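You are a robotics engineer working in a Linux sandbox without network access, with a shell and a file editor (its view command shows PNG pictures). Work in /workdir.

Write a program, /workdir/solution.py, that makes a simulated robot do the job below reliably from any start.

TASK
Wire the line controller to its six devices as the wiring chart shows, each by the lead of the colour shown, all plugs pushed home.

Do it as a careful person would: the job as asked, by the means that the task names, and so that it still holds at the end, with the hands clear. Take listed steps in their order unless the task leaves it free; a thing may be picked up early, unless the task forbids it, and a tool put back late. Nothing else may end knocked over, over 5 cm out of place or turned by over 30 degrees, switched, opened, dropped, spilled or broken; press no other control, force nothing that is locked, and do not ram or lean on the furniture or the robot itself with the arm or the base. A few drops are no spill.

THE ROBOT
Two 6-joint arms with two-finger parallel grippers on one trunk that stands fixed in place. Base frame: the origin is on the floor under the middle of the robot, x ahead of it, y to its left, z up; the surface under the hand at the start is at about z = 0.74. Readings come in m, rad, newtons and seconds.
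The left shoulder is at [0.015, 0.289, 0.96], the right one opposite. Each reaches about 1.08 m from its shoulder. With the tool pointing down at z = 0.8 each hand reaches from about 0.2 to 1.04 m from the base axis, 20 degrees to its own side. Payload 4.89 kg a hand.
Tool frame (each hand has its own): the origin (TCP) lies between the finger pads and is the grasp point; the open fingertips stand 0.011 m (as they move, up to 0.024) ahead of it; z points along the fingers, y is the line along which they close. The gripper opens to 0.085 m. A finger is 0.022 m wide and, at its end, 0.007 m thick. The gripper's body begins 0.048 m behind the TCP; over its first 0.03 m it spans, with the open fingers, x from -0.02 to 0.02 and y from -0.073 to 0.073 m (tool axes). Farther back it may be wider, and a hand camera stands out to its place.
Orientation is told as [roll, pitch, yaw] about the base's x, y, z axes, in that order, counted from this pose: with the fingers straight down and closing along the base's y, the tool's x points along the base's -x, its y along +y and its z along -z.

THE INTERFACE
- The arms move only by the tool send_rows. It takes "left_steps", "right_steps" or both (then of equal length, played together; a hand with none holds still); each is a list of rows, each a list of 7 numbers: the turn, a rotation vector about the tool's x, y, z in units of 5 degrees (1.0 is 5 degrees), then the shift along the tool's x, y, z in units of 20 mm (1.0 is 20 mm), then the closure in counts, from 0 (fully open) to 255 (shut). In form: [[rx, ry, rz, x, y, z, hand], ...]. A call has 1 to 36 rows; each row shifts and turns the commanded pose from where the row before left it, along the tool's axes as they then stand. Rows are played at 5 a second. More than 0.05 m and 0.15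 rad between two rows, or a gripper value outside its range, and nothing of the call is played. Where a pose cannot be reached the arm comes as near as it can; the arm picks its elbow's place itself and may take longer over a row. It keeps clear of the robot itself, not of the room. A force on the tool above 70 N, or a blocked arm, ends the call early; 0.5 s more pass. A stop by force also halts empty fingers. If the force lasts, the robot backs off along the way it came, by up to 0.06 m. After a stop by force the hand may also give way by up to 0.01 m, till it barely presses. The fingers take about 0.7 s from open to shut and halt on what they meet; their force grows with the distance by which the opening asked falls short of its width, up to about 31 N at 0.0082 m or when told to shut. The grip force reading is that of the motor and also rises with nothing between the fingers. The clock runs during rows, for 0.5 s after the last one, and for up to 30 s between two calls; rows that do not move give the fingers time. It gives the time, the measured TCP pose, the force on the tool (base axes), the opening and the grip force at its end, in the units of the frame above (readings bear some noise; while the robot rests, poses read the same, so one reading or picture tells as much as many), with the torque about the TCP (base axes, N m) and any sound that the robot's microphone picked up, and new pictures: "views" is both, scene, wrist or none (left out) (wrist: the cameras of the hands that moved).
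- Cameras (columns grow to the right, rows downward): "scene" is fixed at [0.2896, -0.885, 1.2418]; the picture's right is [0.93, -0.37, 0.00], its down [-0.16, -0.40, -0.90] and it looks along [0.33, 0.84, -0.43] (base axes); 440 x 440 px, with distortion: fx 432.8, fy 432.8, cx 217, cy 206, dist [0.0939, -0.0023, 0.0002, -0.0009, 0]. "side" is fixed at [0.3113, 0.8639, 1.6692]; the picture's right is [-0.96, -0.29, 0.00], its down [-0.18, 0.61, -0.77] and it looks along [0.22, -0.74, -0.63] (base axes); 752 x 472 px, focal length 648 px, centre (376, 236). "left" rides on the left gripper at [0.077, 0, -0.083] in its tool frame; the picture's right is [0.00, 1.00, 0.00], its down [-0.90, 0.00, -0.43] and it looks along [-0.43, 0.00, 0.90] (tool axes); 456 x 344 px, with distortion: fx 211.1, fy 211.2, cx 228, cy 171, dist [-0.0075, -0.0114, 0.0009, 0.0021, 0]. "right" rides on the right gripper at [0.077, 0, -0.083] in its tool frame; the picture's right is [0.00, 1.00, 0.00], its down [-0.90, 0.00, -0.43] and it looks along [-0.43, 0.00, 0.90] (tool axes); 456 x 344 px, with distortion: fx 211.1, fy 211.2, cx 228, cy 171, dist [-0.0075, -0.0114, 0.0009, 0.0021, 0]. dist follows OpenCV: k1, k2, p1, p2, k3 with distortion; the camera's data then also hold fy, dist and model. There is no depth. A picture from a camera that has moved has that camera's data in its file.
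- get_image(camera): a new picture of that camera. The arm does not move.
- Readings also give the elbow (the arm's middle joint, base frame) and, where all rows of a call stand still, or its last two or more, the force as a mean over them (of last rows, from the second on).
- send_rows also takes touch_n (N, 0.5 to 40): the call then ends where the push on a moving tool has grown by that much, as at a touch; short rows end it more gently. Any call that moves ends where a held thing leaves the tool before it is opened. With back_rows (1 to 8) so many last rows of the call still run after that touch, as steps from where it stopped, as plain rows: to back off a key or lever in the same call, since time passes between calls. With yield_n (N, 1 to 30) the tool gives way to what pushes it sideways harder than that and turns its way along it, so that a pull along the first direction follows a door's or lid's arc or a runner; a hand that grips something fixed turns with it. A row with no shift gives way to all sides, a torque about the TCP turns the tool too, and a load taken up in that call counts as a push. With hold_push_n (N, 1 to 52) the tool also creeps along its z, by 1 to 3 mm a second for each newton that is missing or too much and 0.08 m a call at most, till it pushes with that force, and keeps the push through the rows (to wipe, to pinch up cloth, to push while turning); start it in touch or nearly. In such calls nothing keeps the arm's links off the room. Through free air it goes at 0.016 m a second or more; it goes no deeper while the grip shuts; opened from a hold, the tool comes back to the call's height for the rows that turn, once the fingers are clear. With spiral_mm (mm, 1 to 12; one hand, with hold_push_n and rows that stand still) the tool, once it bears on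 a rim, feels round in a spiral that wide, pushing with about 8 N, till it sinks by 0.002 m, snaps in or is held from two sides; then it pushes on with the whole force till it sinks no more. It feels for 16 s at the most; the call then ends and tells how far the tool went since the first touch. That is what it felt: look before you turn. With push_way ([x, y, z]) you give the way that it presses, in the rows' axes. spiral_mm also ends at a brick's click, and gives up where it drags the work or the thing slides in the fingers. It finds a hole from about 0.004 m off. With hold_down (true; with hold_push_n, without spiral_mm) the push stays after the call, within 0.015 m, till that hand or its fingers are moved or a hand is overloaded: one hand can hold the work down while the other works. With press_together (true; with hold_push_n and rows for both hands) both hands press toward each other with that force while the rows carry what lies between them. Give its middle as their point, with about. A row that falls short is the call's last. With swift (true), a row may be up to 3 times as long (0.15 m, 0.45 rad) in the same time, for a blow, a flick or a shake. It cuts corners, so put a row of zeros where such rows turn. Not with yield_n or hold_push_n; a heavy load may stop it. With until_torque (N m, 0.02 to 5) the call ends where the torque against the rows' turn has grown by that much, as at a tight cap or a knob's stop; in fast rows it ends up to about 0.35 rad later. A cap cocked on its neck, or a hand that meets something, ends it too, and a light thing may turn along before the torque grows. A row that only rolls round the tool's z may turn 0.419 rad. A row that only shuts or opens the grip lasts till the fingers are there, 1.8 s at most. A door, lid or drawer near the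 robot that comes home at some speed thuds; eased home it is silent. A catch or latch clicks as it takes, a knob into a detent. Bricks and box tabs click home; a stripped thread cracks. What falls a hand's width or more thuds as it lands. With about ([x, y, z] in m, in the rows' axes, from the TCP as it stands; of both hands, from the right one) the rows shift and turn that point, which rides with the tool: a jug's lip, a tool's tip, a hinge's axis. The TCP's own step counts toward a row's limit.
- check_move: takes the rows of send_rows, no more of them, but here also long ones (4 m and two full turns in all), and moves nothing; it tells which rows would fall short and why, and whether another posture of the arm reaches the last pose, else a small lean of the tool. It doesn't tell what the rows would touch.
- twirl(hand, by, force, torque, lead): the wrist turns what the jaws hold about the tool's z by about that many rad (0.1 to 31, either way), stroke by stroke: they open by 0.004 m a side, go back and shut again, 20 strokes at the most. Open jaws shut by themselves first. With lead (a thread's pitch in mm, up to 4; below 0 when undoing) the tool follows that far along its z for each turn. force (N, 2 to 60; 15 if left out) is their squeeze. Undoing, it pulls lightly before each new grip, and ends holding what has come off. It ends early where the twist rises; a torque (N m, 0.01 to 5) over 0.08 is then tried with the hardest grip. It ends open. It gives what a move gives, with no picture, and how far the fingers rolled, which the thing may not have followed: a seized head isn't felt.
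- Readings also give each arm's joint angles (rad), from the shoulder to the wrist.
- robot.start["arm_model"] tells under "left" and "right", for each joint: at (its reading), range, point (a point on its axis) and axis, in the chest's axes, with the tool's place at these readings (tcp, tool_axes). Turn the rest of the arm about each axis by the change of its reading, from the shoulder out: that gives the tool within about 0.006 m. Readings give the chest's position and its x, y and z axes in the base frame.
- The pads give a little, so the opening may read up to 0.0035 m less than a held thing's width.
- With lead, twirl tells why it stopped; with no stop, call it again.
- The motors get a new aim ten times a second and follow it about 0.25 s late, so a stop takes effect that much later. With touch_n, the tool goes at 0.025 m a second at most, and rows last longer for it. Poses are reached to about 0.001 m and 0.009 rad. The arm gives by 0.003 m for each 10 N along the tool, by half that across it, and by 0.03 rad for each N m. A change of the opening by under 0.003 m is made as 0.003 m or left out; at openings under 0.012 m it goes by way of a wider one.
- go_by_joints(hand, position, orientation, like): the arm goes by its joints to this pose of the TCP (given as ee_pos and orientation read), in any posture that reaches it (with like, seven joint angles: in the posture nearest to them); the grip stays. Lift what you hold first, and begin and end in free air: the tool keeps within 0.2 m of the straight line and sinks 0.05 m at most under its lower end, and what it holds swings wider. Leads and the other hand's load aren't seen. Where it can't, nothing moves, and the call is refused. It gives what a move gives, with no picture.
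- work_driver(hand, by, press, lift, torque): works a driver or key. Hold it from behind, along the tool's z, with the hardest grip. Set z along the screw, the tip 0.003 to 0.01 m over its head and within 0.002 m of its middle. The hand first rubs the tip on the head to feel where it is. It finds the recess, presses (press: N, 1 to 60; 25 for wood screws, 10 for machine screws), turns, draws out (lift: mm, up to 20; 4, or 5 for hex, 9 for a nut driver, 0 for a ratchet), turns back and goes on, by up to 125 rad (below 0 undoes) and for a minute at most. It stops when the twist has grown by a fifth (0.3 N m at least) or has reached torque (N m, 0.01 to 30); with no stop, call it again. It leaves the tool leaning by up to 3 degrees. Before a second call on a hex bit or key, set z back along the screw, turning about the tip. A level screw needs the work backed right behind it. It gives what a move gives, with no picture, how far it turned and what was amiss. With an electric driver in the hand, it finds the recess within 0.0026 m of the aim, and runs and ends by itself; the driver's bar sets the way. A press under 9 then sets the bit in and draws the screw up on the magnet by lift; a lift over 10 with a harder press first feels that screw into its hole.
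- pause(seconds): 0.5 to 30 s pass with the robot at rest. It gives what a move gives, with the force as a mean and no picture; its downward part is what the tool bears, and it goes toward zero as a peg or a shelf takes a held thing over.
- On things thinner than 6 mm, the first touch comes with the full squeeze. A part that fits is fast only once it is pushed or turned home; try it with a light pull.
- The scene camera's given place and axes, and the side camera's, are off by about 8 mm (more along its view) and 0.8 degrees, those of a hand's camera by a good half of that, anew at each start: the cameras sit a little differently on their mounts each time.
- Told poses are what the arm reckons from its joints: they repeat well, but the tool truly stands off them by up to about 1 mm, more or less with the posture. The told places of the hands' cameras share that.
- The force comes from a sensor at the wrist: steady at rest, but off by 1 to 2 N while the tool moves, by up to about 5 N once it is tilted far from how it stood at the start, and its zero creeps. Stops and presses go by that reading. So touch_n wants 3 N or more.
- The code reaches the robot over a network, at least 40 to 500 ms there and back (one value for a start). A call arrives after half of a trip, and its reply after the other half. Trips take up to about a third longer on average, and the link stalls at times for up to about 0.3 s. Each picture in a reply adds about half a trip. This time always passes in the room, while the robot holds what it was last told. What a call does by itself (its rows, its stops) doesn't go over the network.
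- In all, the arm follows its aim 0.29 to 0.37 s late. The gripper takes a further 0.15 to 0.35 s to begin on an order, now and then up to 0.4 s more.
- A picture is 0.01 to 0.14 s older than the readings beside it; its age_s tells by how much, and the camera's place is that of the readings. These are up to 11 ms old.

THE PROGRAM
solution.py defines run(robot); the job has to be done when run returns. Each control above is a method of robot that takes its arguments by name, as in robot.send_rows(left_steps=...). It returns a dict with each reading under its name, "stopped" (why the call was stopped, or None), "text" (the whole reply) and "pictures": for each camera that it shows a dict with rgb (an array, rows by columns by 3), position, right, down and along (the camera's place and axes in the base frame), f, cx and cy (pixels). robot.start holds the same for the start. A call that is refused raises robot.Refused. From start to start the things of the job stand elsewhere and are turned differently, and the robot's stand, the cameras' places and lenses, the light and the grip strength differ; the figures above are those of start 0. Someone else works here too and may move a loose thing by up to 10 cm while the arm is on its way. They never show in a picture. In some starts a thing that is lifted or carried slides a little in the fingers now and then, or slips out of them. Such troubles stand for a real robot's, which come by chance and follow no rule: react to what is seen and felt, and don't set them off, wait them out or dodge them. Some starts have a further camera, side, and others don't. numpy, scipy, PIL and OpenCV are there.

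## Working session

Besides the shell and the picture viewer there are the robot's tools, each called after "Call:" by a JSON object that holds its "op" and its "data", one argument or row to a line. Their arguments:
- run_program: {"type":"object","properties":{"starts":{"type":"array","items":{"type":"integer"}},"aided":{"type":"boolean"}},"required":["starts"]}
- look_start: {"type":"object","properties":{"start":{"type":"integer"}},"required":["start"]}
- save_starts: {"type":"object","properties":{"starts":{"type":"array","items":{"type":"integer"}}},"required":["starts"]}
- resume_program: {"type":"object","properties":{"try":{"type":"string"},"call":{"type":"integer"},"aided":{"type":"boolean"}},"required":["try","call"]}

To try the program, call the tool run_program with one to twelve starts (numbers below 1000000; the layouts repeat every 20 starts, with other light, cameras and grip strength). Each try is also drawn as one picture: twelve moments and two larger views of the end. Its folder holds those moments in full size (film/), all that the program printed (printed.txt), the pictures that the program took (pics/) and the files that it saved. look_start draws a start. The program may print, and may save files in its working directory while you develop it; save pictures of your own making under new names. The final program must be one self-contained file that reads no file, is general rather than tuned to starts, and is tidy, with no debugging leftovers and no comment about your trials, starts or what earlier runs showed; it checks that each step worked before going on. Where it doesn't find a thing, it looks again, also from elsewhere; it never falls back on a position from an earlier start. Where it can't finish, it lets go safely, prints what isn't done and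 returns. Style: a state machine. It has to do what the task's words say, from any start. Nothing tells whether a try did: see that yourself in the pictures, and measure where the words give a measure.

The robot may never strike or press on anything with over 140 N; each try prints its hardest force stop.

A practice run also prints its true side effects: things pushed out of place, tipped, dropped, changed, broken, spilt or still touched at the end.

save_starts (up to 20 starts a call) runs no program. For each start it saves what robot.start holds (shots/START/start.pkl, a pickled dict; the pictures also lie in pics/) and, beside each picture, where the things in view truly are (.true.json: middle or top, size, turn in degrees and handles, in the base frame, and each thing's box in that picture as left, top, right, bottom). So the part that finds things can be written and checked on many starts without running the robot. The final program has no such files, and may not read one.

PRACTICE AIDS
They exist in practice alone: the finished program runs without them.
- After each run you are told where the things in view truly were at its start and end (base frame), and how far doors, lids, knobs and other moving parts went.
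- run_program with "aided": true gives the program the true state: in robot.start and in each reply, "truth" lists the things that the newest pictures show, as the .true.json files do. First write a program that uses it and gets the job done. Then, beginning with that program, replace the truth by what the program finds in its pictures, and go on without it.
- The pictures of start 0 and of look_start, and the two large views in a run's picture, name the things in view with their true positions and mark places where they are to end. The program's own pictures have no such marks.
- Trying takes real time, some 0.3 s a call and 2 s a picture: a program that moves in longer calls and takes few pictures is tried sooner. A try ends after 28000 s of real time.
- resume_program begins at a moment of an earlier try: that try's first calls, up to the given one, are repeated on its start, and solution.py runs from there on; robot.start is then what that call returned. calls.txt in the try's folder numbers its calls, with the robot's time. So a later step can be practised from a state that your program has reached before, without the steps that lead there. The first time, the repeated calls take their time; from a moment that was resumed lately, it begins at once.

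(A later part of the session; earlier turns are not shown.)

```bash
cd /workdir && cat src/h_job.py
```

```text
# ---------------------------------------------------------------- the job

SAFE_HEIGHT, HANG_HEIGHT = 0.22, 0.52
MOST_LOOKS, MOST_MISHAPS = 24, 40
SWEEPS = (0.013, -0.019, 0.016, -0.013)
SEARCH = [np.zeros(3)] + [0.0028 * heading(np.pi * k / 3) for k in (3, 0, 2, 5, 1, 4)]
# Ways down with a hanging lead: the share of the way gone, the height, and the share of the hand's turn.
LAYING = ((0.0, 0.38, 0.0), (0.3, 0.33, 0.4), (0.6, 0.24, 0.8), (0.8, 0.13, 1.0), (0.9, 0.06, 1.0), (0.94, 0.025, 1.0),
          (1.0, 0.018, 1.0))
TRAILING = ((0.0, 0.33, 0.0), (0.35, 0.29, 0.0), (0.65, 0.24, 0.3), (0.85, 0.19, 0.7), (0.95, 0.14, 1.0))


class GiveUp(Exception):
    """The job cannot be finished."""


class Wire:
    """One row of the chart. Its device's socket is filled first, then its port."""

    def __init__(self, port, colour, device):
        self.colour, self.device, self.port = colour, device, 6 + port
        self.looks = 0


class Job:
    """The state machine: each state does one step, checks it, and returns the next state."""

    def __init__(self, robot):
        self.rig = Rig(robot)
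        self.arms = self.rig.arms
        self.port_arm = self.arms[1]
        self.board = self.bench = self.wire = self.arm = self.plug = self.grasp = self.seat = self.tail = None
        self.fruitless = self.pushes = self.mishaps = 0
        self.seats = {}
        self.board_views, self.wires, self.to_park, self.sightings, self.misses = [], [], [], [], []

    # -- getting to know the bench

    def find_board(self):
        for x in (0.62, 0.74, 0.50):
            self.rig.play({arm: [Pose.looking(np.array([x, 0.24 * arm.side, BENCH_Z]), 0.38, 0.0, 0.1)]
                           for arm in self.arms}, still=2)
            self.board = spot_board([self.rig.view(arm) for arm in self.arms])
            if self.board:
                return self.measure_board
        raise GiveUp('the board was not found')

    def measure_board(self):
        stands = [(0.09, 1.2, 0.0), (0.09, -0.3, -0.55), (-0.09, -0.8, 0.0), (-0.09, 0.5, -0.55), (0.0, 0.9, -0.5),
                  (0.0, 0.0, 0.15), (0.0, -0.3, -0.3), (0.05, 0.8, 0.1), (-0.05, 0.2, -0.1)]
        for arm in self.arms:
            self.use(arm)
            views = []
            for offset, turn, tilt in stands:
                target = self.board.to_base([0.06, offset * arm.side, PORT_TOP])
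                yaw = bearing(target - arm.shoulder) + turn * arm.side
                pose = arm.first_in_reach(Pose.looking(target, 0.26, yaw, tilt - lean) for lean in (0.0, 0.2, 0.4))
                if arm.board is None and pose:
                    views.append(self.rig.view_from(arm, pose))
                    arm.board = calibrate(views, self.board) if len(views) > 4 else None
            if arm.board is None:
                raise GiveUp(f'the {arm.name} camera did not make out the sockets')
            balance_colours(views, arm.board)
            self.board, self.board_views = arm.board, views
        return self.study_chart

    def study_chart(self):
        target = self.board.to_base([0.27, 0.02, 0.12])
        for distance in (0.33, 0.38, 0.30):
            view = self.rig.view_from(self.arm, Pose.looking(target, distance, self.board.yaw, -0.85, rise=0.26))
            chart = locate_chart(view, self.board)
            if chart is None:
                continue
            target = chart.to_base(chart_spots((0,), (60,)).mean(axis=(0, 1)))
            rows = read_chart(view, chart, self.board_views, self.board)
            if rows:
                self.wires = [Wire(port, *row) for port, row in enumerate(rows)]
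                self.bench = Bench(self.board, chart)
                print('chart:', ', '.join(f'port {w.port - 5} {w.colour} to device {w.device + 1}' for w in self.wires))
                return self.plan_work
        raise GiveUp('the chart could not be read')

    def plan_work(self):
        """Leads that lie across the board go aside first."""
        self.scan(list(COLOURS))
        for wire in self.wires[1:]:
            loops = [[plug.along(-back) for back in (0.05, 0.1, 0.15, 0.2)] for plug in self.sightings
                     if plug.colour == wire.colour]
            if loops and within(self.board.to_local(np.mean(loops, axis=0)), PLATE, 0.005).any():
                self.to_park.append(wire)
        debug('park', [w.colour for w in self.to_park])  # DEV
        return self.next_plug

    # -- taking a plug

    def next_plug(self):
        waiting = [wire for wire in self.to_park + self.wires if wire.looks < MOST_LOOKS and wire.port not in self.bench.filled]
        if not waiting:
            return self.finish
        self.wire = waiting[0]
        return self.unplug if self.tethered() and self.fruitless > 3 else self.find_plug

    def find_plug(self):
        """Look closely at the likeliest place of the lead, and choose the best grasp there."""
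        self.wire.looks += 1
        self.fruitless += 1
        if not self.seen_plugs():
            self.scan([self.wire.colour])
        if not self.seen_plugs():
            return self.next_plug
        hint = max(self.seen_plugs(), key=lambda plug: plug.score - self.missed(plug))
        self.use(min(self.arms, key=lambda arm: (not self.suits(arm, hint), np.linalg.norm(hint.centre - arm.shoulder))))
        view = self.look_at(hint)
        options = [(cost + self.missed(thing, grasp.tilt) + 30 * max(0.0, -self.bench.clearance(grasp)), thing, grasp)
                   for cost, thing, grasp in self.grasps(view, hint) if self.arm.reaches(grasp, grasp.raised(0.1))]
        debug('option', [(type(p).__name__, round(g.tilt, 1), round(float(c), 2)) for c, p, g in sorted(options, key=lambda o: o[0])[:4]])  # DEV
        if not options:
            self.misses.append((hint, 0.0))
            return self.next_plug
        _, self.plug, self.grasp = min(options, key=lambda option: option[0])
        return self.take_cord if isinstance(self.plug, Cord) else self.take_plug

    def take_plug(self):
        """Measure the plug from aside and once more from just above, then close on it."""
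        arm, first, grasp = self.arm, self.plug, self.grasp
        arm.grip = NARROW
        standoff = grasp.shifted(0.03 * UP - 0.04 * grasp.axes[:, 2])
        asides = [standoff.shifted(0.05 * UP + across * grasp.axes[:, 1]) for across in (0.15, -0.15)]
        asides.sort(key=lambda pose: -np.linalg.norm(pose.place - self.board.to_base([0.15, 0.0, 0.0])))
        asides = [pose for pose in asides if arm.reaches(pose) and self.bench.clearance(pose) > 0.02]
        views = [self.rig.view_from(arm, pose) for pose in asides[:1]] + [self.rig.view_from(arm, standoff.raised(0.04), standoff)]
        plug, pitch = fit_lying_plug(views, first.colour, first.centre, FROM_TWO_SIDES if asides else FROM_ABOVE[1:], bearing(first.way))
        debug('second look', ((plug.centre - first.centre)[:2] * 1000).round(1), round(np.degrees(np.cross(first.way, plug.way)[2]), 1), round(plug.score, 2), 'p', round(np.degrees(pitch)), len(views))  # DEV
        if plug.score < 0.6:
            return self.give_way
        self.plug = plug
        self.grasp = Pose.putting((first.centre - grasp.place) @ grasp.axes, plug.centre,
                                  grasp.yaw + np.cross(first.way, plug.way)[2], grasp.tilt)
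        raised = max(1.5 * np.sin(pitch), -0.5 * np.sin(pitch)) * HALF_BODY if grasp.tilt else 0.0
        if not self.close_on(0.0025 if grasp.tilt else 0.0055, raised + 0.001 if raised > 0.001 else 0.0):
            return self.give_way
        if grasp.tilt == 0:
            return self.lay_out
        return self.carry_to_port if self.tethered() else self.carry_to_device

    def take_cord(self):
        self.arm.grip = NARROW
        self.rig.go(self.arm, self.grasp.raised(0.1))
        return self.lay_out if self.close_on(0.002) else self.give_way

    def give_way(self):
        """Note a grasp that did not work, and rise from it."""
        self.misses.append((self.plug, self.grasp.tilt))
        self.let_go()
        return self.next_plug

    def unplug(self):
        """The free plug cannot be had where it lies: draw its twin out of the device again, to trail the lead anew."""
        arm, seat, plug = self.seats[self.wire.device]
        self.use(arm)
        self.wire.looks += 1
        arm.grip = AJAR
        back = seat.shifted(-0.07 * seat.axes[:, 2])
        self.rig.go(arm, *self.way_to(arm, back.raised(0.13)), back)
        self.rig.go(arm, seat, step=0.008)
        self.rig.set_grip(arm, SHUT)
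        if arm.gap < 0.0137:
            self.bench.filled.remove(self.wire.device)
        if not arm.grips(plug):
            self.withdraw()
            return self.find_plug
        self.take_up(plug)
        self.rig.go(arm, seat.raised(0.03), step=0.004, still=2)
        self.rig.heard('pop')
        return self.carry_to_device

    # -- carrying it

    def lay_out(self):
        """Lay the held plug where it can be taken at a slant, and a loose lead straight behind it."""
        arm = self.arm
        plug, pose, aloft = self.place_to_lay()
        whole = not isinstance(arm.held, Cord)
        if self.tethered():
            near = pose.shifted(-0.08 * plug.way)
            self.rig.go(arm, arm.aim.raised(0.12), near.raised(0.16), near.raised(0.07), step=0.035, still=2)
            if self.rig.go(arm, pose.raised(0.018), step=0.005, touch_n=4):
                pose = pose.shifted((arm.place - pose.place) * [1, 1, 0] - 0.015 * plug.way)
                self.rig.go(arm, pose.raised(0.018))
        else:
            self.hoist(aloft)
            self.rig.go(arm, *descent(aloft, pose, LAYING), step=0.03)
        self.rig.go(arm, pose.raised(-0.006), step=0.002, touch_n=4)
        self.rig.go(arm, arm.aim.raised(0.001))
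        self.let_go()
        peek(self, 'laid')  # DEV
        if whole:
            self.sightings.append(plug)
        if self.wire in self.to_park:
            self.to_park.remove(self.wire)
        return self.next_plug

    def carry_to_device(self):
        """Let the lead hang, and trail its other plug to a bare place before the board."""
        path, self.tail = self.route(self.arm)
        self.hoist(path[0])
        self.rig.go(self.arm, *path[1:], step=0.03)
        peek(self, 'trailed')  # DEV
        return self.line_up

    def carry_to_port(self):
        """Lift the plug over its twin, so that the slack falls between the devices and the controller."""
        arm, seat = self.arm, self.port_pose()
        apex = seat.shifted(arm.board.to_base(SOCKETS[self.wire.device]) - arm.board.to_base(SOCKETS[self.wire.port]))
        apex = arm.first_in_reach(apex.raised(height) for height in (0.27, 0.22, 0.17)) or apex.raised(0.13)
        self.rig.go(arm, arm.aim.raised(0.10), apex, seat.raised(0.13), step=0.035)
        peek(self, 'lifted')  # DEV
        return self.line_up

    # -- plugging it in

    def line_up(self):
        """See how the plug sits in the fingers, and sweep cords away from the socket with its pin."""
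        arm, radius = self.arm, SWEEPS[self.pushes]
        if self.rig.heard('pop'):
            self.bench.filled.discard(self.wire.device)
            return self.lay_out
        mouth, yaw = arm.board.to_base(SOCKETS[self.socket()]), arm.aim.yaw
        ring = [-abs(radius) * heading(yaw + np.sign(radius) * turn) + 0.0016 * UP for turn in np.linspace(0, 2 * np.pi, 9)]
        view = self.rig.view_from(arm, Pose.putting(arm.held.along(TO_TIP), mouth + ring[0] + 0.04 * UP, yaw, -SLANT))
        arm.held.centre = arm.held.along(slide_in_fingers(view, self.held_plug()) or 0.0)
        tip = arm.held.along(TO_TIP)
        debug('protrusion', round((tip - FINGER_CORNER * [-1, 1, 1]) @ arm.held.way * 1000, 1))  # DEV
        if (tip - FINGER_CORNER * [-1, 1, 1]) @ arm.held.way < 0.0105:
            return self.lay_out
        self.seat = Pose.putting(tip, mouth, yaw, -SLANT)
        self.rig.go(arm, self.seat.shifted(ring[0] + 0.012 * UP), step=0.015)
        if self.rig.go(arm, self.seat.shifted(ring[0]), step=0.003, touch_n=4):
            debug('note landed', round((arm.place - self.seat.place)[2] * 1000, 1))  # DEV
            return self.back_off
        self.rig.go(arm, *(self.seat.shifted(shift) for shift in ring), self.seat.raised(0.002), step=0.006, still=3)
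        debug('hover error', ((arm.place + arm.axes @ tip - mouth - 0.002 * UP) @ turn_z(yaw) * 1000).round(1))  # DEV
        self.rig.view(arm)  # DEV
        self.seat = self.seat.shifted((self.seat.axes - arm.axes) @ tip)
        return self.push_in

    def push_in(self):
        """Feel for the hole, and push until the plug snaps home."""
        arm, rest = self.arm, self.arm.force
        self.rig.heard('snap')
        for shift in SEARCH:
            aim = self.seat.shifted(turn_z(self.seat.yaw) @ shift)
            debug('try', shift * 1000)  # DEV
            self.rig.go(arm, aim.raised(0.002), aim.raised(-0.0055), step=0.002, still=3, pushing=True)
            note_press(self, 0.0055, rest)  # DEV
            if aim.place[2] - arm.place[2] > 0.0015:
                for depth in (0.0165, 0.0185):
                    self.rig.go(arm, aim.raised(-depth), step=0.003, still=3, pushing=True)
                    note_press(self, depth, rest)  # DEV
                    if self.rig.heard('snap'):
                        return self.leave_plug
                break
            self.rig.go(arm, aim.raised(0.002), step=0.004)
        return self.back_off

    def back_off(self):
        """After a push that failed: lift the plug, so that the slack falls anew; in the end, take it anew."""
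        self.pushes += 1
        self.rig.go(self.arm, self.arm.aim.shifted((self.seat.place[2] + 0.008 - self.arm.aim.place[2]) * UP), step=0.004)
        self.rig.view(self.arm)  # DEV
        peek(self, 'failed')  # DEV
        if self.pushes > 1:
            self.rig.go(self.arm, self.seat.raised(0.13))
        return self.line_up if self.pushes < len(SWEEPS) else self.lay_out

    def leave_plug(self):
        arm, index = self.arm, self.socket()
        self.rig.go(arm, arm.aim.shifted(arm.place - arm.aim.place))
        self.bench.filled.add(index)
        self.seats[index] = (arm, arm.aim, arm.held)
        self.withdraw()
        peek(self, 'left')  # DEV
        if index == self.wire.device:
            self.sightings.append(self.tail)
        return self.next_plug

    def recover(self):
        """After a mishap: lay down what is still in the hand, or rise and look again."""
        self.mishaps += 1
        if self.bench is None or self.mishaps > MOST_MISHAPS:
            raise GiveUp('the hands could not move freely')
        self.rig.go(self.arm, self.arm.aim.raised(0.03), step=0.01, still=3)
        if self.arm.held and self.arm.grips(self.arm.held):
            return self.lay_out
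        self.let_go()
        self.sightings = []
        return self.next_plug

    def finish(self):
        self.use(self.arms[1])  # DEV
        for y, yaw in ((-0.1, 0.5), (0.0, 0.0), (0.1, -0.5)):  # DEV
            for tilt in (-0.3, -0.6):  # DEV
                pose = Pose.looking(self.board.to_base([0.06, y * 0.3, 0.07]), 0.25, self.board.yaw + yaw, tilt)  # DEV
                if self.arm.reaches(pose): self.arm.grip = OPEN; self.rig.view_from(self.arm, *self.way_to(self.arm, pose))  # DEV
        self.use(None)
        return None

    # -- moves that the states share

    def use(self, arm):
        """Make one arm the working one, and send the other out of its way."""
        idle = [other for other in self.arms if other is not arm and np.linalg.norm(other.place - other.rest.place) > 0.02]
        if idle:
            self.rig.play({other: self.way_to(other, other.rest) for other in idle})
        self.arm = arm

    @staticmethod
    def way_to(arm, pose):
        """Waypoints to a pose that pass over everything on the bench."""
        lifts = [max(0.0, BENCH_Z + SAFE_HEIGHT - end.place[2]) for end in (arm.aim, pose)]
        if np.linalg.norm(arm.place - pose.place) < 0.12:
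            return [pose]
        return [end.raised(lift) for end, lift in zip((arm.aim, pose), lifts) if lift > 0.01] + [pose]

    def close_on(self, slack, raised=0.0):
        """Come down to the bench round the chosen plug or cord and close on it; tells whether it is held.

        A plug whose cord holds its rear up is taken that much higher and then pressed flat.
        """
        arm, grasp = self.arm, self.grasp
        self.rig.go(arm, grasp.raised(0.018))
        self.rig.go(arm, grasp.raised(-0.006), step=0.002, touch_n=4)
        landed = arm.aim
        height = landed.place[2] - grasp.place[2]
        debug('touch at', round(height * 1000, 1))  # DEV
        if height > slack:
            return False
        self.rig.go(arm, landed.raised(0.0005 + raised), step=0.004)
        self.rig.set_grip(arm, SHUT)
        if raised and arm.grips(self.plug):
            self.rig.go(arm, landed.raised(-0.011), step=0.003, still=2, pushing=True)
            debug('note flat', round((arm.place - landed.place)[2] * 1000, 1), arm.force)  # DEV
            self.rig.go(arm, landed.raised(max(0.0, arm.place[2] - landed.place[2]) + 0.0005), step=0.004)
        if not arm.grips(self.plug):
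            debug('note gap', arm.gap)  # DEV
            return False
        self.plug.centre[2] += height
        self.take_up(self.plug.seen_from(Pose(arm.place, landed.yaw, landed.tilt)))
        debug('held', arm.held.centre, arm.held.way, arm.gap)  # DEV
        self.rig.view_from(arm, arm.aim.raised(0.03))  # DEV
        return True

    def take_up(self, held):
        self.arm.held, self.fruitless, self.pushes = held, 0, 0
        self.sightings = [plug for plug in self.sightings if plug.colour != held.colour]

    def withdraw(self):
        """Open the fingers and leave a socket."""
        arm = self.arm
        self.rig.set_grip(arm, AJAR)
        arm.held = None
        back = arm.aim.shifted(-0.07 * arm.aim.axes[:, 2])
        self.rig.go(arm, back, back.raised(0.13), step=0.03)

    def let_go(self):
        arm = self.arm
        self.rig.set_grip(arm, NARROW)
        arm.held = None
        self.rig.go(arm, arm.aim.raised(max(0.01, BENCH_Z + 0.14 - arm.place[2])))

    def hoist(self, aloft):
        """Lift the held lead clear of everything, then carry it over to a pose."""
        arm = self.arm
        spots = [aloft.toward(arm.aim, share).place for share in (1.0, 0.8, 0.6, 0.3, 0.0)]
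        above = next(filter(None, (held_aloft(arm, spot, HANG_HEIGHT, arm.aim.yaw) for spot in spots)), aloft)
        self.rig.go(arm, arm.aim.raised(0.12), above)
        self.rig.go(arm, aloft, gentle=True, still=2)
        peek(self, 'aloft')  # DEV

    def scan(self, colours):
        """Look the bench over with both hands, from other places each time; failing its plugs, note a loose lead's cord."""
        self.sightings = [plug for plug in self.sightings if plug.colour not in colours]
        aside, looks = 0.07 * heading(2.4 * self.fruitless) * (self.fruitless > 1), []
        for x in (0.0, -0.2):
            for arm in self.arms:
                arm.grip = OPEN
            poses = {arm: Pose.looking(self.board.to_base(aside + [x, 0.27 * arm.side, 0.0]), 0.34, 0.0, 0.15) for arm in self.arms}
            self.rig.play({arm: self.way_to(arm, pose) for arm, pose in poses.items()}, still=2)
            for arm in self.arms:
                view = self.rig.view(arm)
                self.bench.note(view)
                area = (max(x - 0.22, BENCH_AREA[0]), x + 0.28, *((-0.08, 0.46) if arm.side > 0 else (-0.62, 0.08)))
                self.sightings += lying_plugs(view, self.bench, arm.board, colours, area)
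                looks.append((view, self.bench, arm.board, colours[0], area))
        self.sightings = distinct(self.sightings)
        if self.wire and not self.seen_plugs() and not self.tethered():
            self.sightings += [cord for look in looks for cord in lying_cords(*look)]
        debug('scan', [(p.colour, p.centre[:2].round(3).tolist(), round(float(p.score), 2)) for p in self.sightings[:14]])  # DEV

    def look_at(self, hint):
        """Look closely at where a plug was seen, and note the plugs of its colour that lie there now."""
        arm = self.arm
        yaw = upright_grasp(hint).yaw
        poses = [Pose.looking(hint.centre, 0.24, turn * yaw, tilt) for tilt in (0.2, -0.1, -0.4) for turn in (1, 0)]
        arm.grip = OPEN
        view = self.rig.view_from(arm, *self.way_to(arm, arm.first_in_reach(poses) or poses[-1]))
        self.bench.note(view)
        self.sightings = [plug for plug in self.sightings
                          if plug.colour != hint.colour or np.linalg.norm(plug.centre - hint.centre) > 0.1]
        self.sightings += lying_plugs(view, self.bench, arm.board, [hint.colour], self.round_about(hint))
        return view

    # -- judging what can be done

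    def tethered(self):
        return self.wire.device in self.bench.filled

    def socket(self):
        return self.wire.port if self.tethered() else self.wire.device

    def round_about(self, hint):
        x, y, _ = self.board.to_local(hint.centre)
        return x - 0.14, x + 0.14, y - 0.14, y + 0.14

    def grasps(self, view, hint):
        """The ways to take the lead near a hint, with their costs: a plug at a slant, a plug from above, or its cord."""
        near = [plug for plug in self.seen_plugs() if np.linalg.norm(plug.centre - hint.centre) < 0.06]
        for plug in near:
            for grasp in [upright_grasp(plug)] + [slanted_grasp(plug)] * self.suits(self.arm, plug):
                grasp, clutter = finger_room(view, plug, grasp)
                yield (4 * clutter if grasp.tilt else 0.5 + 1.5 * clutter) - plug.score, plug, grasp
        if not self.tethered() and (near or isinstance(hint, Cord)):
            for cord in lying_cords(view, self.bench, self.arm.board, hint.colour, self.round_about(hint)):
                offset = hint.centre - cord.centre
                cord.way *= np.copysign(1, offset @ cord.way)
                if all(np.linalg.norm(cord.centre - plug.centre) > 0.04 for plug in self.seen_plugs()):
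                    yield 0.75 - cord.score + 3 * np.linalg.norm(offset), cord, upright_grasp(cord)

    def seen_plugs(self):
        return [plug for plug in self.sightings if plug.colour == self.wire.colour]

    def missed(self, plug, tilt=None):
        """A penalty for the grasps that have failed at this place."""
        return 0.6 * sum(np.linalg.norm(plug.centre - other.centre) < 0.01 and tilt in (None, tried) for other, tried in self.misses)

    def held_plug(self):
        arm = self.arm
        return Plug(arm.held.colour, arm.place + arm.axes @ arm.held.centre, arm.axes @ arm.held.way)

    def suits(self, arm, plug):
        """Whether this arm can take the plug at a slant as it lies, and put it in."""
        return self.wire not in self.to_park and self.can_slant(arm, plug) and (
            arm is self.port_arm if self.tethered() else self.route(arm) is not None)

    def can_slant(self, arm, plug):
        grasp = slanted_grasp(plug)
        return bool(abs(grasp.yaw) < 2.0 and arm.reaches(grasp, grasp.raised(0.12)) and self.bench.clearance(grasp) > 0.006)

    def port_pose(self):
        """At a port the hand leans along the row, over the ports that are still empty."""
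        board = self.port_arm.board
        return Pose.putting(FINGERTIP, board.to_base(SOCKETS[self.wire.port] + 0.02 * UP), board.yaw + np.pi / 2, -SLANT)

    def route(self, arm):
        """The arm's way to the device, and where the lead's other plug comes to lie; None if there is no way."""
        socket, options = arm.board.to_base(SOCKETS[self.wire.device] * [1, 1, 0]), []
        first_yaw = self.board.yaw - arm.side * 1.9
        ends = [Pose.putting(FINGERTIP, socket + (DEVICE_TOP + 0.018) * UP, self.board.yaw - arm.side * turn, -SLANT)
                for turn in (0.6, 0.5, 0.4, 0.3)]
        end = next((end for end in ends if self.bench.clearance(end) > 0), ends[-1])
        for angle in np.radians([10, 20, 30, 40, 50]):
            way = heading(self.board.yaw + np.pi + arm.side * angle)
            tail = Plug(self.wire.colour, socket + PLUG_RADIUS * UP + 0.28 * way, way)
            aloft = Pose.putting(FINGERTIP, socket + 0.34 * way - 0.07 * heading(first_yaw) + 0.48 * UP, first_yaw, -SLANT)
            path = [aloft, *descent(aloft, end, TRAILING)]
            if arm.reaches(*path, end) and self.can_slant(self.port_arm, tail):
                clutter = self.bench.clutter(beside(tail.centre, way, stencil(range(-60, 81, 5), range(-40, 41, 5)))).mean()
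                options.append((5 * clutter + abs(angle - 0.6) / 3, path, tail))
        return min(options, key=lambda option: option[0])[1:] if options else None

    def place_to_lay(self):
        """A bare place for the held plug: the plug there, the hand's pose there, and its pose over the lead's far end."""
        arm, parking = self.arm, self.wire in self.to_park
        if self.tethered():
            angles = self.board.yaw + np.pi + np.radians(np.repeat(np.arange(-60, 61, 10), 3))
            ways, radii = np.array([heading(angle) for angle in angles]), np.resize([0.24, 0.26, 0.28], len(angles))
            centres = self.board.to_base(SOCKETS[self.wire.device] * [1, 1, 0] + PLUG_RADIUS * UP) + ways * radii[:, None]
            costs = 0.2 * np.abs(angles - np.pi) + 2 * radii
        else:
            spots = self.board.to_base(grid((-0.32, -0.04, -0.52, 0.38), PLUG_RADIUS, 0.02).reshape(-1, 3))
            angles = np.repeat(np.pi + np.radians(np.arange(-105, 106, 15)), len(spots))
            centres, ways = np.resize(spots, (len(angles), 3)), np.c_[np.cos(angles), np.sin(angles), 0 * angles]
            lanes = beside(centres, ways, stencil(range(-440, -20, 6), (-15, 0, 15)))
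            local = self.board.to_local(lanes)
            barred = within(local, PLATE, 0.02) | (local[..., 0] > 0.17) | (local[..., 0] < -0.36) | (within(local, BEFORE_BOARD) & parking)
            costs = 100.0 * barred.any(axis=1) + 3 * self.bench.clutter(lanes).mean(axis=1)
            costs += 3 * self.bench.clutter(beside(centres, ways, stencil(range(-450, -370, 8), range(-32, 33, 8)))).mean(axis=1)
            costs += 0.3 * np.linalg.norm(centres - self.board.to_base([-0.22, 0.0, 0.0]), axis=1) * (not parking)
            costs += 1.0 * within(local, BEFORE_BOARD, 0.09).mean(axis=1) * parking
        costs += 8 * self.bench.clutter(beside(centres, ways, stencil(range(-50, 41, 6), range(-36, 37, 6)))).mean(axis=1)
        tilt = np.arctan2(arm.held.way[2], abs(arm.held.way[0])) * np.sign(arm.held.way[0])
        for choice in np.argsort(costs)[:(costs < 100).sum()]:
            plug = Plug(self.wire.colour, centres[choice], ways[choice])
            pose = Pose.putting(arm.held.centre, plug.centre, bearing(-np.sign(arm.held.way[0]) * plug.way), tilt)
            aloft = self.tethered() or held_aloft(arm, plug.along(-0.40), HANG_HEIGHT - 0.03, pose.yaw)
            if aloft and arm.reaches(pose, pose.raised(0.12)) and self.bench.clearance(pose) > 0.01 and (
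                    parking or any(self.suits(other, plug) for other in self.arms)):
                debug('lay at', plug.centre, round(np.degrees(bearing(plug.way))), round(costs[choice], 2))  # DEV
                return plug, pose, aloft
        raise GiveUp('there is no room to lay a lead down')


def run(robot):
    job = Job(robot)
    state = job.find_board
    while state:
        note_state(job, state)  # DEV
        try:
            state = state()
        except Mishap as mishap:
            print('mishap:', mishap)
            state = job.recover
        except GiveUp as reason:
            print('not done:', reason)
            state = None
    dump(job)  # DEV
```

```bash
cd /workdir && cat src/a_head.py src/b_view.py src/c_board.py src/d_leads.py
```

```text
"""Wire the line controller to its six devices as the chart shows.

Every plug is taken off the bench with the hand leaning 45 degrees over its cord, so that a quarter
turn of the wrist stands it upright; it is then pushed into its socket until it snaps.
"""
import copy

import cv2
import numpy as np
from scipy.optimize import least_squares, linear_sum_assignment
from scipy.spatial.transform import Rotation

HANDS = ('left', 'right')
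SIDE = {'left': 1, 'right': -1}
UP = np.array([0.0, 0.0, 1.0])
DOWN = np.diag([-1.0, 1.0, -1.0])
BENCH_Z = 0.74
CAMERA_AT = np.array([0.077, 0.0, -0.083])

# The board, in its own frame: origin on the bench under the middle of the device sockets, x toward
# the controller, y to the left. Sockets 0-5 are the devices' and 6-11 the ports 1-6, from the left.
DEVICE_TOP, PORT_TOP = 0.0343, 0.0483
SOCKETS = np.array([[0.0, 0.053 * (2.5 - i), DEVICE_TOP] for i in range(6)]
                   + [[0.120, 0.040 * (2.5 - i), PORT_TOP] for i in range(6)])
PLATE = (-0.084, 0.164, -0.162, 0.162)
CONTROLLER = (0.081, 0.154, -0.129, 0.129)
DEVICE_ROW = (-0.074, 0.016, -0.156, 0.156)


def unit(v):
    return np.asarray(v, float) / np.linalg.norm(v)


def turn_z(angle):
    return Rotation.from_euler('z', angle).as_matrix()


def heading(angle):
    return np.array([np.cos(angle), np.sin(angle), 0.0])


def bearing(way):
    return np.arctan2(way[1], way[0])


def tool_axes(yaw=0.0, tilt=0.0):
    """Tool frame turned by yaw; a positive tilt swings the fingers toward the camera's side."""
    return Rotation.from_euler('ZY', [yaw, tilt]).as_matrix() @ DOWN


def within(points, box, margin=0.0):
    x, y = points[..., 0], points[..., 1]
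    return (x > box[0] - margin) & (x < box[1] + margin) & (y > box[2] - margin) & (y < box[3] + margin)


# ---------------------------------------------------------------- pictures

class Camera:
    """What is learnt about a hand camera: its error on the mount and its colour cast."""

    def __init__(self):
        self.mount = np.zeros(6)
        self.balance = np.ones(3, np.float32)
        self.level = 130.0


class View:
    """One picture of a hand camera, with its geometry."""

    def __init__(self, picture, camera, gap):
        self.camera = camera
        self.raw = np.asarray(picture['rgb'], np.float32)
        self.told_place = np.array(picture['position'], float)
        u, _, vt = np.linalg.svd(np.array([picture['right'], picture['down'], picture['along']], float).T)
        self.told_axes = u @ vt
        self.focal = np.array([picture['f'], picture.get('fy', picture['f'])], float)
        self.centre = np.array([picture['cx'], picture['cy']], float)
        self.dist = np.array(picture.get('dist', [0.0] * 5), float)
        self.free = self.clear_of_hand(gap)
        self.cache = {}

    def clear_of_hand(self, gap):
        """Mask of the pixels that the hand's own fingers and body leave free."""
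        height, width = self.raw.shape[:2]
        dark = (cv2.blur(self.raw, (3, 3)).max(axis=2) < 62).astype(np.uint8)
        dark[:height // 2] = 0
        _, labels = cv2.connectedComponents(cv2.morphologyEx(dark, cv2.MORPH_OPEN, np.ones((5, 5), np.uint8)))
        hand = np.isin(labels, np.setdiff1d(labels[-4], [0])).astype(np.uint8)
        tip = 0.024 - 0.013 * (gap / 0.085) ** 2
        for side in (-1, 1):
            box = np.array([[x, side * (gap / 2 + y), z] for x in (-0.012, 0.012) for y in (-0.001, 0.010)
                            for z in (tip + 0.001, tip - 0.05)]) - CAMERA_AT
            local = box @ np.array([[0, 1, 0], [-0.903, 0, -0.43], [-0.43, 0, 0.903]]).T - self.camera.mount[:3]
            cv2.fillConvexPoly(hand, cv2.convexHull(self.to_pixels(local).astype(np.int32)), 1)
        free = 1 - cv2.dilate(hand, np.ones((9, 9), np.uint8))
        free[[0, -1]] = free[:, [0, -1]] = 0
        return free.astype(np.float32)

    @property
    def rgb(self):
        return np.minimum(self.raw * self.camera.balance, 255 * self.camera.balance.min())

    @property
    def shade(self):
        """The picture in units of the bench's green, which evens out the exposure."""
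        if 'shade' not in self.cache:
            rgb = self.rgb
            green = rgb[..., 1][(greenness(rgb) > 0.9) & (self.free > 0)]
            if len(green) > 8000:
                self.camera.level = float(np.percentile(green, 60))
            self.cache['shade'] = rgb / np.float32(self.camera.level)
        return self.cache['shade']

    def layers(self, colour):
        """Two images in one: the likeness to a lead's colour, and to the black of a plug's sleeve."""
        if colour not in self.cache:
            self.cache[colour] = cv2.merge([likeness(self.shade, colour), ramp(self.shade.max(axis=2), 0.85, 0.45)])
        return self.cache[colour]

    def pose(self, mount=None):
        mount = self.camera.mount if mount is None else mount
        return (self.told_place + self.told_axes @ mount[:3],
                self.told_axes @ Rotation.from_rotvec(mount[3:]).as_matrix())

    def to_pixels(self, local):
        depth = np.maximum(local[..., 2], 1e-3)
        x, y = np.clip(local[..., 0] / depth, -2, 2), np.clip(local[..., 1] / depth, -2, 2)
        k1, k2, p1, p2, k3 = self.dist
        r = x * x + y * y
        gain = 1 + r * (k1 + r * (k2 + r * k3))
        return np.stack([x * gain + 2 * p1 * x * y + p2 * (r + 2 * x * x),
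                         y * gain + p1 * (r + 2 * y * y) + 2 * p2 * x * y], -1) * self.focal + self.centre

    def project(self, points, mount=None):
        place, axes = self.pose(mount)
        return self.to_pixels((np.asarray(points) - place) @ axes)

    def sample(self, points, image=None):
        """Values of the picture (or of an image like it) at a 2-D array of points, and where they are seen."""
        pixels = self.project(points).astype(np.float32)
        values = cv2.remap(self.rgb if image is None else image, pixels, None, cv2.INTER_LINEAR,
                           borderMode=cv2.BORDER_REPLICATE)
        return values, cv2.remap(self.free, pixels, None, cv2.INTER_NEAREST) > 0


def grid(box, z, step):
    """Points of a level rectangle; rows run along x, columns along y."""
    x, y = np.meshgrid(np.arange(box[0], box[1], step), np.arange(box[2], box[3], step), indexing='ij')
    return np.stack([x, y, np.full_like(x, z)], -1)


def greenness(rgb):
    """About 1 on the green bench top, 0 on anything else."""
    r, g, b = np.moveaxis(rgb, -1, 0)
    return np.clip(np.minimum((g - r) / (g + 10) - 0.15, (g - b) / (g + 10) + 0.12) * 5, 0, 1)


# ---------------------------------------------------------------- the board

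class Frame:
    """An upright frame that stands on the bench."""

    def __init__(self, x, y, z, yaw):
        self.origin, self.yaw = np.array([x, y, z]), yaw
        self.axes = turn_z(yaw)

    def to_base(self, points):
        return np.asarray(points) @ self.axes.T + self.origin

    def to_local(self, points):
        return (np.asarray(points) - self.origin) @ self.axes


def spot_board(views):
    """Rough pose of the board: a dark controller and a row of devices on a light plate."""
    step, reach = 0.004, 0.2
    area = (0.25, 1.15, -0.6, 0.6)
    layers = []
    for z, measure in ((0.0, 'green'), (DEVICE_TOP, 'green'), (0.005, 'light'), (PORT_TOP, 'slate')):
        points = grid(area, BENCH_Z + z, step)
        total, count = np.zeros(points.shape[:2], np.float32), np.full(points.shape[:2], 1e-3, np.float32)
        for view in views:
            rgb, seen = view.sample(points)
            level = np.percentile(view.rgb[view.free > 0].min(axis=1), 97)
            green = greenness(rgb)
            value = {'green': green > 0.5,
                     'light': rgb.min(axis=2) > 0.55 * level,
                     'slate': (green < 0.5) & (rgb.max(axis=2) < 0.65 * level) & (rgb[..., 2] > 1.1 * rgb[..., 0])}
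            total += (2.0 * value[measure] - 1) * seen
            count += seen
        layers.append(total / count)
    patch = grid((-reach, reach + step / 2, -reach, reach + step / 2), 0.0, step)
    best = (-1.0, None)
    for yaw in np.radians(np.arange(-30, 30.1, 1.5)):
        local = patch @ turn_z(yaw)
        trough = within(local, (0.035, 0.06, -0.15, 0.15))
        stencils = (1.0 * (within(local, PLATE, 0.025) & (local[..., 0] < 0.15)) - 2.0 * within(local, PLATE, 0.01)
                    + 1.0 * within(local, (-0.07, 0.17, -0.147, 0.147), 0.005),
                    -1.0 * within(local, DEVICE_ROW, -0.004),
                    1.0 * trough - 1.0 * within(local, CONTROLLER, -0.015),
                    2.0 * within(local, CONTROLLER) - 1.0 * within(local, (0.095, 0.154, -0.129, 0.129), 0.012))
        score = sum(cv2.matchTemplate(layer, (stencil / np.abs(stencil).sum()).astype(np.float32), cv2.TM_CCORR)
                    for layer, stencil in zip(layers, stencils)) / len(layers)
        i, j = np.unravel_index(score.argmax(), score.shape)
        if score[i, j] > best[0]:
            best = (score[i, j], Frame(area[0] + reach + i * step, area[2] + reach + j * step, BENCH_Z, yaw))
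    return best[1] if best[0] > 0.45 else None


def socket_response(view, board, index, reach):
    """How much each spot within reach of a socket's supposed place looks like a small disc on a plain top."""
    step, pad = 0.0005, 14
    half = int(round(reach / step)) + pad
    offsets = grid((-half * step, (half + 0.5) * step) * 2, 0.0, step)
    rgb, seen = view.sample(board.to_base(SOCKETS[index] + offsets))
    rgb = np.log(rgb + 25)
    radius = np.hypot(*np.mgrid[-pad:pad + 1, -pad:pad + 1]) * step

    def mean(image, inner, outer):
        kernel = np.clip((outer - radius) / step + 0.5, 0, 1) * np.clip((radius - inner) / step + 0.5, 0, 1)
        return cv2.filter2D(image, -1, (kernel / kernel.sum()).astype(np.float32))

    around, square = mean(rgb, 0.0045, 0.0068), (rgb * rgb).sum(axis=2)
    rough = mean(square, 0.0045, 0.0068) - (around * around).sum(axis=2)
    differs = mean(square, -1, 0.0034) + ((around - 2 * mean(rgb, -1, 0.0034)) * around).sum(axis=2)
    response = np.sqrt(np.maximum(differs, 0)) - 1.3 * np.sqrt(np.maximum(rough, 0))
    response[mean(seen.astype(np.float32), -1, 0.0068) < 0.999] = 0
    return response[pad:-pad, pad:-pad], offsets[pad:-pad, pad:-pad]


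def centre_of_socket(view, board, index, offset):
    """Refine a socket's place to the point about which its picture is symmetric; None where there is none."""
    rings = np.array([r * heading(a) for r in np.arange(0.001, 0.0051, 0.0005) for a in np.arange(12) * np.pi / 12])
    image = np.log(cv2.GaussianBlur(view.rgb, (0, 0), 0.6) + 25)
    for step in (0.0004, 0.0001):
        trials = offset + grid((-4 * step, 4.5 * step) * 2, 0.0, step).reshape(-1, 1, 3)
        one, _ = view.sample(board.to_base(SOCKETS[index] + trials + rings), image)
        other, _ = view.sample(board.to_base(SOCKETS[index] + trials - rings), image)
        both = np.concatenate([one, other], axis=1)
        skew = ((one - other) ** 2).mean(axis=(1, 2)) / (both.var(axis=1).mean(axis=1) + 1e-5)
        offset = trials[skew.argmin(), 0]
    return board.to_base(SOCKETS[index] + offset) if skew.min() < 0.45 else None


def sight_sockets(view, board, reach):
    """Pixels of the sockets that a view shows, by index, when the board is known to within reach."""
    maps = [socket_response(view, board, index, reach + 0.003) for index in range(12)]
    offsets = maps[0][1]
    widened = [cv2.dilate(np.clip(response, 0, 0.15), np.ones((7, 7), np.uint8)) for response, _ in maps]
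    best = (-1.0, None)
    for slant in np.linspace(-1, 1, 9) * reach * 4:
        shifts = slant * np.cross(UP, SOCKETS - SOCKETS.mean(axis=0))
        total = sum(np.roll(response, -np.round(shift[:2] / 0.0005).astype(int), (0, 1))
                    for response, shift in zip(widened, shifts))
        total = cv2.blur(total, (5, 5))
        if total.max() > best[0]:
            best = (total.max(), offsets[np.unravel_index(total.argmax(), total.shape)] + shifts)
    sightings = {}
    for index, ((response, _), expected) in enumerate(zip(maps, best[1])):
        response = response * (np.linalg.norm(offsets - expected, axis=2) < 0.004)
        if response.max() > 0.04:
            point = centre_of_socket(view, board, index, offsets[np.unravel_index(response.argmax(), response.shape)])
            if point is not None:
                sightings[index] = view.project(point)
    return sightings


def calibrate(views, board):
    """Fit the board's pose and the camera's mount to the sockets in views from several sides."""
    camera = views[0].camera
    prior = np.array([0.004] * 3 + [0.008] * 3)
    for reach in (0.014, 0.003):
        sightings = [(view, sight_sockets(view, board, reach)) for view in views]
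        sightings = [(view, list(found), np.array(list(found.values()))) for view, found in sightings if len(found) > 3]
        if len(sightings) < 3:
            return None

        def misses(x):
            sockets = Frame(*x[:4]).to_base(SOCKETS)
            return np.concatenate([view.project(sockets[indices], x[4:]) - pixels
                                   for view, indices, pixels in sightings])

        fit = least_squares(lambda x: np.r_[misses(x).ravel(), 0.4 * x[4:] / prior, 0.4 * (x[2] - BENCH_Z) / 0.0003],
                            np.r_[board.origin, board.yaw, camera.mount], loss='soft_l1', f_scale=0.4, x_scale=1e-3)
        board, camera.mount = Frame(*fit.x[:4]), fit.x[4:]
    errors = np.linalg.norm(misses(fit.x), axis=1)
    debug('calibration', len(errors), [len(s[1]) for s in sightings], np.percentile(errors, [50, 90, 100]).round(2), (fit.x * 1000).round(1))  # DEV
    return board if (errors < 1.0).sum() >= 22 else None


# ---------------------------------------------------------------- plugs and cords

# Lead colours: hue in degrees, its tolerance, and the colour in units of the bench's green.
COLOURS = {'red': (2, 12, (1.50, 0.50, 0.45)), 'orange': (25, 10, (1.75, 0.95, 0.42)),
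           'yellow': (53, 13, (1.75, 1.52, 0.52)), 'blue': (217, 16, (0.42, 0.80, 1.55)),
           'purple': (273, 22, (1.02, 0.62, 1.40)), 'white': (None, None, (1.70, 1.68, 1.66))}
PLUG_RADIUS, CORD_RADIUS, HALF_BODY, TO_TIP = 0.006, 0.002, 0.014, 0.0235


def ramp(value, low, high):
    return np.clip((value - low) / (high - low), 0, 1)


def balance_colours(views, board):
    """Set the camera's white balance from the board's grey plate."""
    samples = []
    for view in views:
        rgb, seen = view.sample(board.to_base(grid((0.035, 0.06, -0.14, 0.14), 0.005, 0.002)), view.raw)
        samples.append(rgb[seen & (rgb.min(axis=2) > 100)])
    samples = np.concatenate(samples)
    samples = samples[samples.max(axis=1) <= max(250, np.percentile(samples.max(axis=1), 20))]
    grey = np.median(samples / samples.mean(axis=1, keepdims=True), axis=0)
    views[0].camera.balance = (1 / grey).astype(np.float32)


def likeness(shade, colour):
    """How well colours, given in units of the bench's green, match a lead's own (0 to 1)."""
    hue, saturation, value = cv2.split(cv2.cvtColor(shade, cv2.COLOR_RGB2HSV))
    own_hue, tolerance, own = COLOURS[colour]
    if own_hue is None:
        return ramp(saturation, 0.32, 0.18) * ramp(value, 0.95, 1.25)
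    off = np.abs((hue - own_hue + 180) % 360 - 180) / tolerance
    return ramp(off, 1.4, 0.8) * ramp(saturation, 0.22, 0.36) * ramp(value / max(own), 0.48, 0.66)


class Plug:
    """A plug as seen: the middle of its body and the way its pin points."""

    def __init__(self, colour, centre, way, score=0.0):
        self.colour, self.centre, self.way, self.score = colour, np.array(centre), unit(way), score

    def along(self, distance):
        return self.centre + distance * self.way

    def seen_from(self, pose):
        """The same plug in the frame of a tool that has closed on it."""
        centred = np.array([1, 0, 1])
        return type(self)(self.colour, centred * ((self.centre - pose.place) @ pose.axes), centred * (self.way @ pose.axes))


class Cord(Plug):
    """A straight stretch of a cord, which points to its nearer plug."""


def stencil(alongs, acrosses):
    return np.array([(a, c) for a in alongs for c in acrosses]) * 0.001


def beside(centres, ways, spots):
    """Points at (along, across) offsets from level plugs; one row of points for each plug."""
    centres, ways = np.atleast_2d(centres)[:, None], np.atleast_2d(ways)[:, None]
    return centres + spots[:, :1] * ways + spots[:, 1:] * np.cross(UP, ways)


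PLUG_PARTS = {'body': stencil((-12.5, -9, -4.5, 0, 4.5, 9, 12.5), (-4, 0, 4)),
              'flank': stencil((-11, -5.5, 0, 5.5, 11), (-8, 8)),
              'ends': stencil((-16.5, 16.5), (-4.5, 4.5)),
              'sleeve': stencil((-16.5, -19, -21), (-1, 1)),
              'pin': stencil((17, 19, 21), (-1, 1)),
              'cord': stencil((-28, -32), (-3, -1.5, 0, 1.5, 3))}


# Stages of a search for a plug's pose: the step in place, the turns and the pitches to try.
FROM_ABOVE = ((0.0025, np.arange(-180, 180, 10), 0), (0.001, np.arange(-9, 10, 3), 0), (0.0003, np.arange(-3, 4), 0))
FROM_TWO_SIDES = ((0.001, np.arange(-9, 10, 3), np.arange(-12, 25, 4)), (0.0004, np.arange(-3, 4), np.arange(-4, 5)))


def plug_scores(view, colour, centres, ways):
    """How well a plug at each of these poses matches the picture; 1 is a clean plug on a plain ground."""
    across = np.cross(ways, centres - view.pose()[0])
    across /= np.linalg.norm(across, axis=1, keepdims=True) + 1e-9
    spots = np.concatenate(list(PLUG_PARTS.values()))
    points = centres[:, None] + spots[:, :1] * ways[:, None] + spots[:, 1:] * across[:, None]
    values, seen = view.sample(points, view.layers(colour))
    values[~seen] = 0
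    cuts = np.cumsum([len(part) for part in PLUG_PARTS.values()])[:-1]
    own, dark = (dict(zip(PLUG_PARTS, np.split(values[..., k], cuts, axis=1))) for k in (0, 1))
    shape = own['body'].mean(axis=1) - 0.5 * own['flank'].mean(axis=1) - 0.25 * own['ends'].mean(axis=1)
    sleeve = dark['sleeve'].mean(axis=1) - 0.3 * dark['pin'].mean(axis=1)
    return 0.65 * shape + 0.25 * sleeve + 0.1 * own['cord'].max(axis=1)


def fit_lying_plug(views, colour, centre, stages, angle=0.0):
    """The best pose of a plug near a point, as it lies when pressed flat, and how far its cord's curl tips it pin down."""
    pose = np.array([centre[0], centre[1], angle, 0.0])
    for step, turns, pitches in stages:
        shifts = step * np.arange(-3, 4)
        trials = pose + np.stack(np.meshgrid(shifts, shifts, np.radians(turns), np.radians(pitches)), -1).reshape(-1, 4)
        x, y, angle, pitch = trials.T
        centres = np.c_[x, y, centre[2] + PLUG_RADIUS * (np.cos(pitch) - 1) + HALF_BODY * np.abs(np.sin(pitch))]
        ways = np.c_[np.cos(angle) * np.cos(pitch), np.sin(angle) * np.cos(pitch), -np.sin(pitch)]
        each = np.array([plug_scores(view, colour, centres, ways) for view in views])
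        scores = each.mean(axis=0)
        best = scores.argmax()
        pose = trials[(scores >= scores[best] - 0.004) & (np.abs(angle - angle[best]) < 0.2)].mean(axis=0)
    return Plug(colour, [*pose[:2], centre[2]], heading(pose[2]), min(scores[best], each[-1, best])), pose[3]


def lying_plugs(view, bench, board, colours, area):
    """The plugs of these colours that lie on the bench within an area of the board's frame."""
    points = board.to_base(grid(area, PLUG_RADIUS, 0.002))
    shown = ~bench.hides(view, points)
    found = []
    for colour in colours:
        values, seen = view.sample(points, view.layers(colour))
        thick = cv2.GaussianBlur(values[..., 0] * (seen & shown), (0, 0), 2.0)
        peak = cv2.GaussianBlur(thick, (0, 0), 2.0) * (thick > 0.55)
        spots = np.argwhere((peak > 0) & (peak >= cv2.dilate(peak, np.ones((7, 7), np.uint8))))
        spots = sorted(map(tuple, spots), key=lambda spot: abs(peak[spot] - 0.65))[:8]
        found += [fit_lying_plug([view], colour, points[spot], FROM_ABOVE)[0] for spot in spots]
    return distinct([plug for plug in found if plug.score > 0.68])


def lying_cords(view, bench, board, colour, area):
    """Stretches of a cord within an area of the board's frame, scored by the bare bench on both sides."""
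    points = board.to_base(grid(area, CORD_RADIUS, 0.003))
    values, seen = view.sample(points, view.layers(colour))
    spots = points[(values[..., 0] > 0.5) & seen & ~bench.hides(view, points)][:2000]
    if len(spots) == 0:
        return []
    ways = np.repeat([heading(angle) for angle in np.radians(np.arange(0, 180, 12))], len(spots), axis=0)
    centres = np.resize(spots, ways.shape)
    own = view.sample(beside(centres, ways, stencil(range(-15, 16, 5), (0,))), view.layers(colour))[0][..., 0]
    rgb, seen = view.sample(beside(centres, ways, stencil(range(-14, 15, 4), (-16, -13, -10, -7, 7, 10, 13, 16))))
    scores = own.mean(axis=1) * (ramp(greenness(rgb), 0.2, 0.7) * seen).mean(axis=1) ** 3
    return distinct([Cord(colour, centres[k], ways[k], scores[k]) for k in np.flatnonzero(scores > 0.6)])


def distinct(plugs):
    kept = []
    for plug in sorted(plugs, key=lambda plug: -plug.score):
        if all(np.linalg.norm(plug.centre - other.centre) > 0.0105 for other in kept):
            kept.append(plug)
    return kept


def slide_in_fingers(view, plug):
    """How far a held plug has slid toward its pin, by the edge between body and sleeve; None if that is not seen."""
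    shifts = np.arange(-0.010, 0.0061, 0.0002)
    across = unit(np.cross(plug.way, plug.centre - view.pose()[0]))
    front = unit(np.cross(plug.way, across))
    spots = np.vstack([stencil((1, 2, 3, 5), (-1.5, 0, 1.5)), stencil((-1, -2, -3, -5), (-1.5, 0, 1.5))])
    points = (plug.along(-HALF_BODY) + 0.005 * front + (shifts[:, None, None] + spots[:, :1]) * plug.way
              + spots[:, 1:] * across)
    level = cv2.GaussianBlur(view.rgb.max(axis=2), (0, 0), 0.8)
    body, sleeve = (part.mean(axis=1) for part in np.split(view.sample(points, level)[0], 2, axis=1))
    best = (body - sleeve).argmax()
    debug('slide', round(shifts[best], 4), body[best].round(), sleeve[best].round())  # DEV
    return shifts[best] + 0.0018 if body[best] > 1.5 * sleeve[best] else None
```

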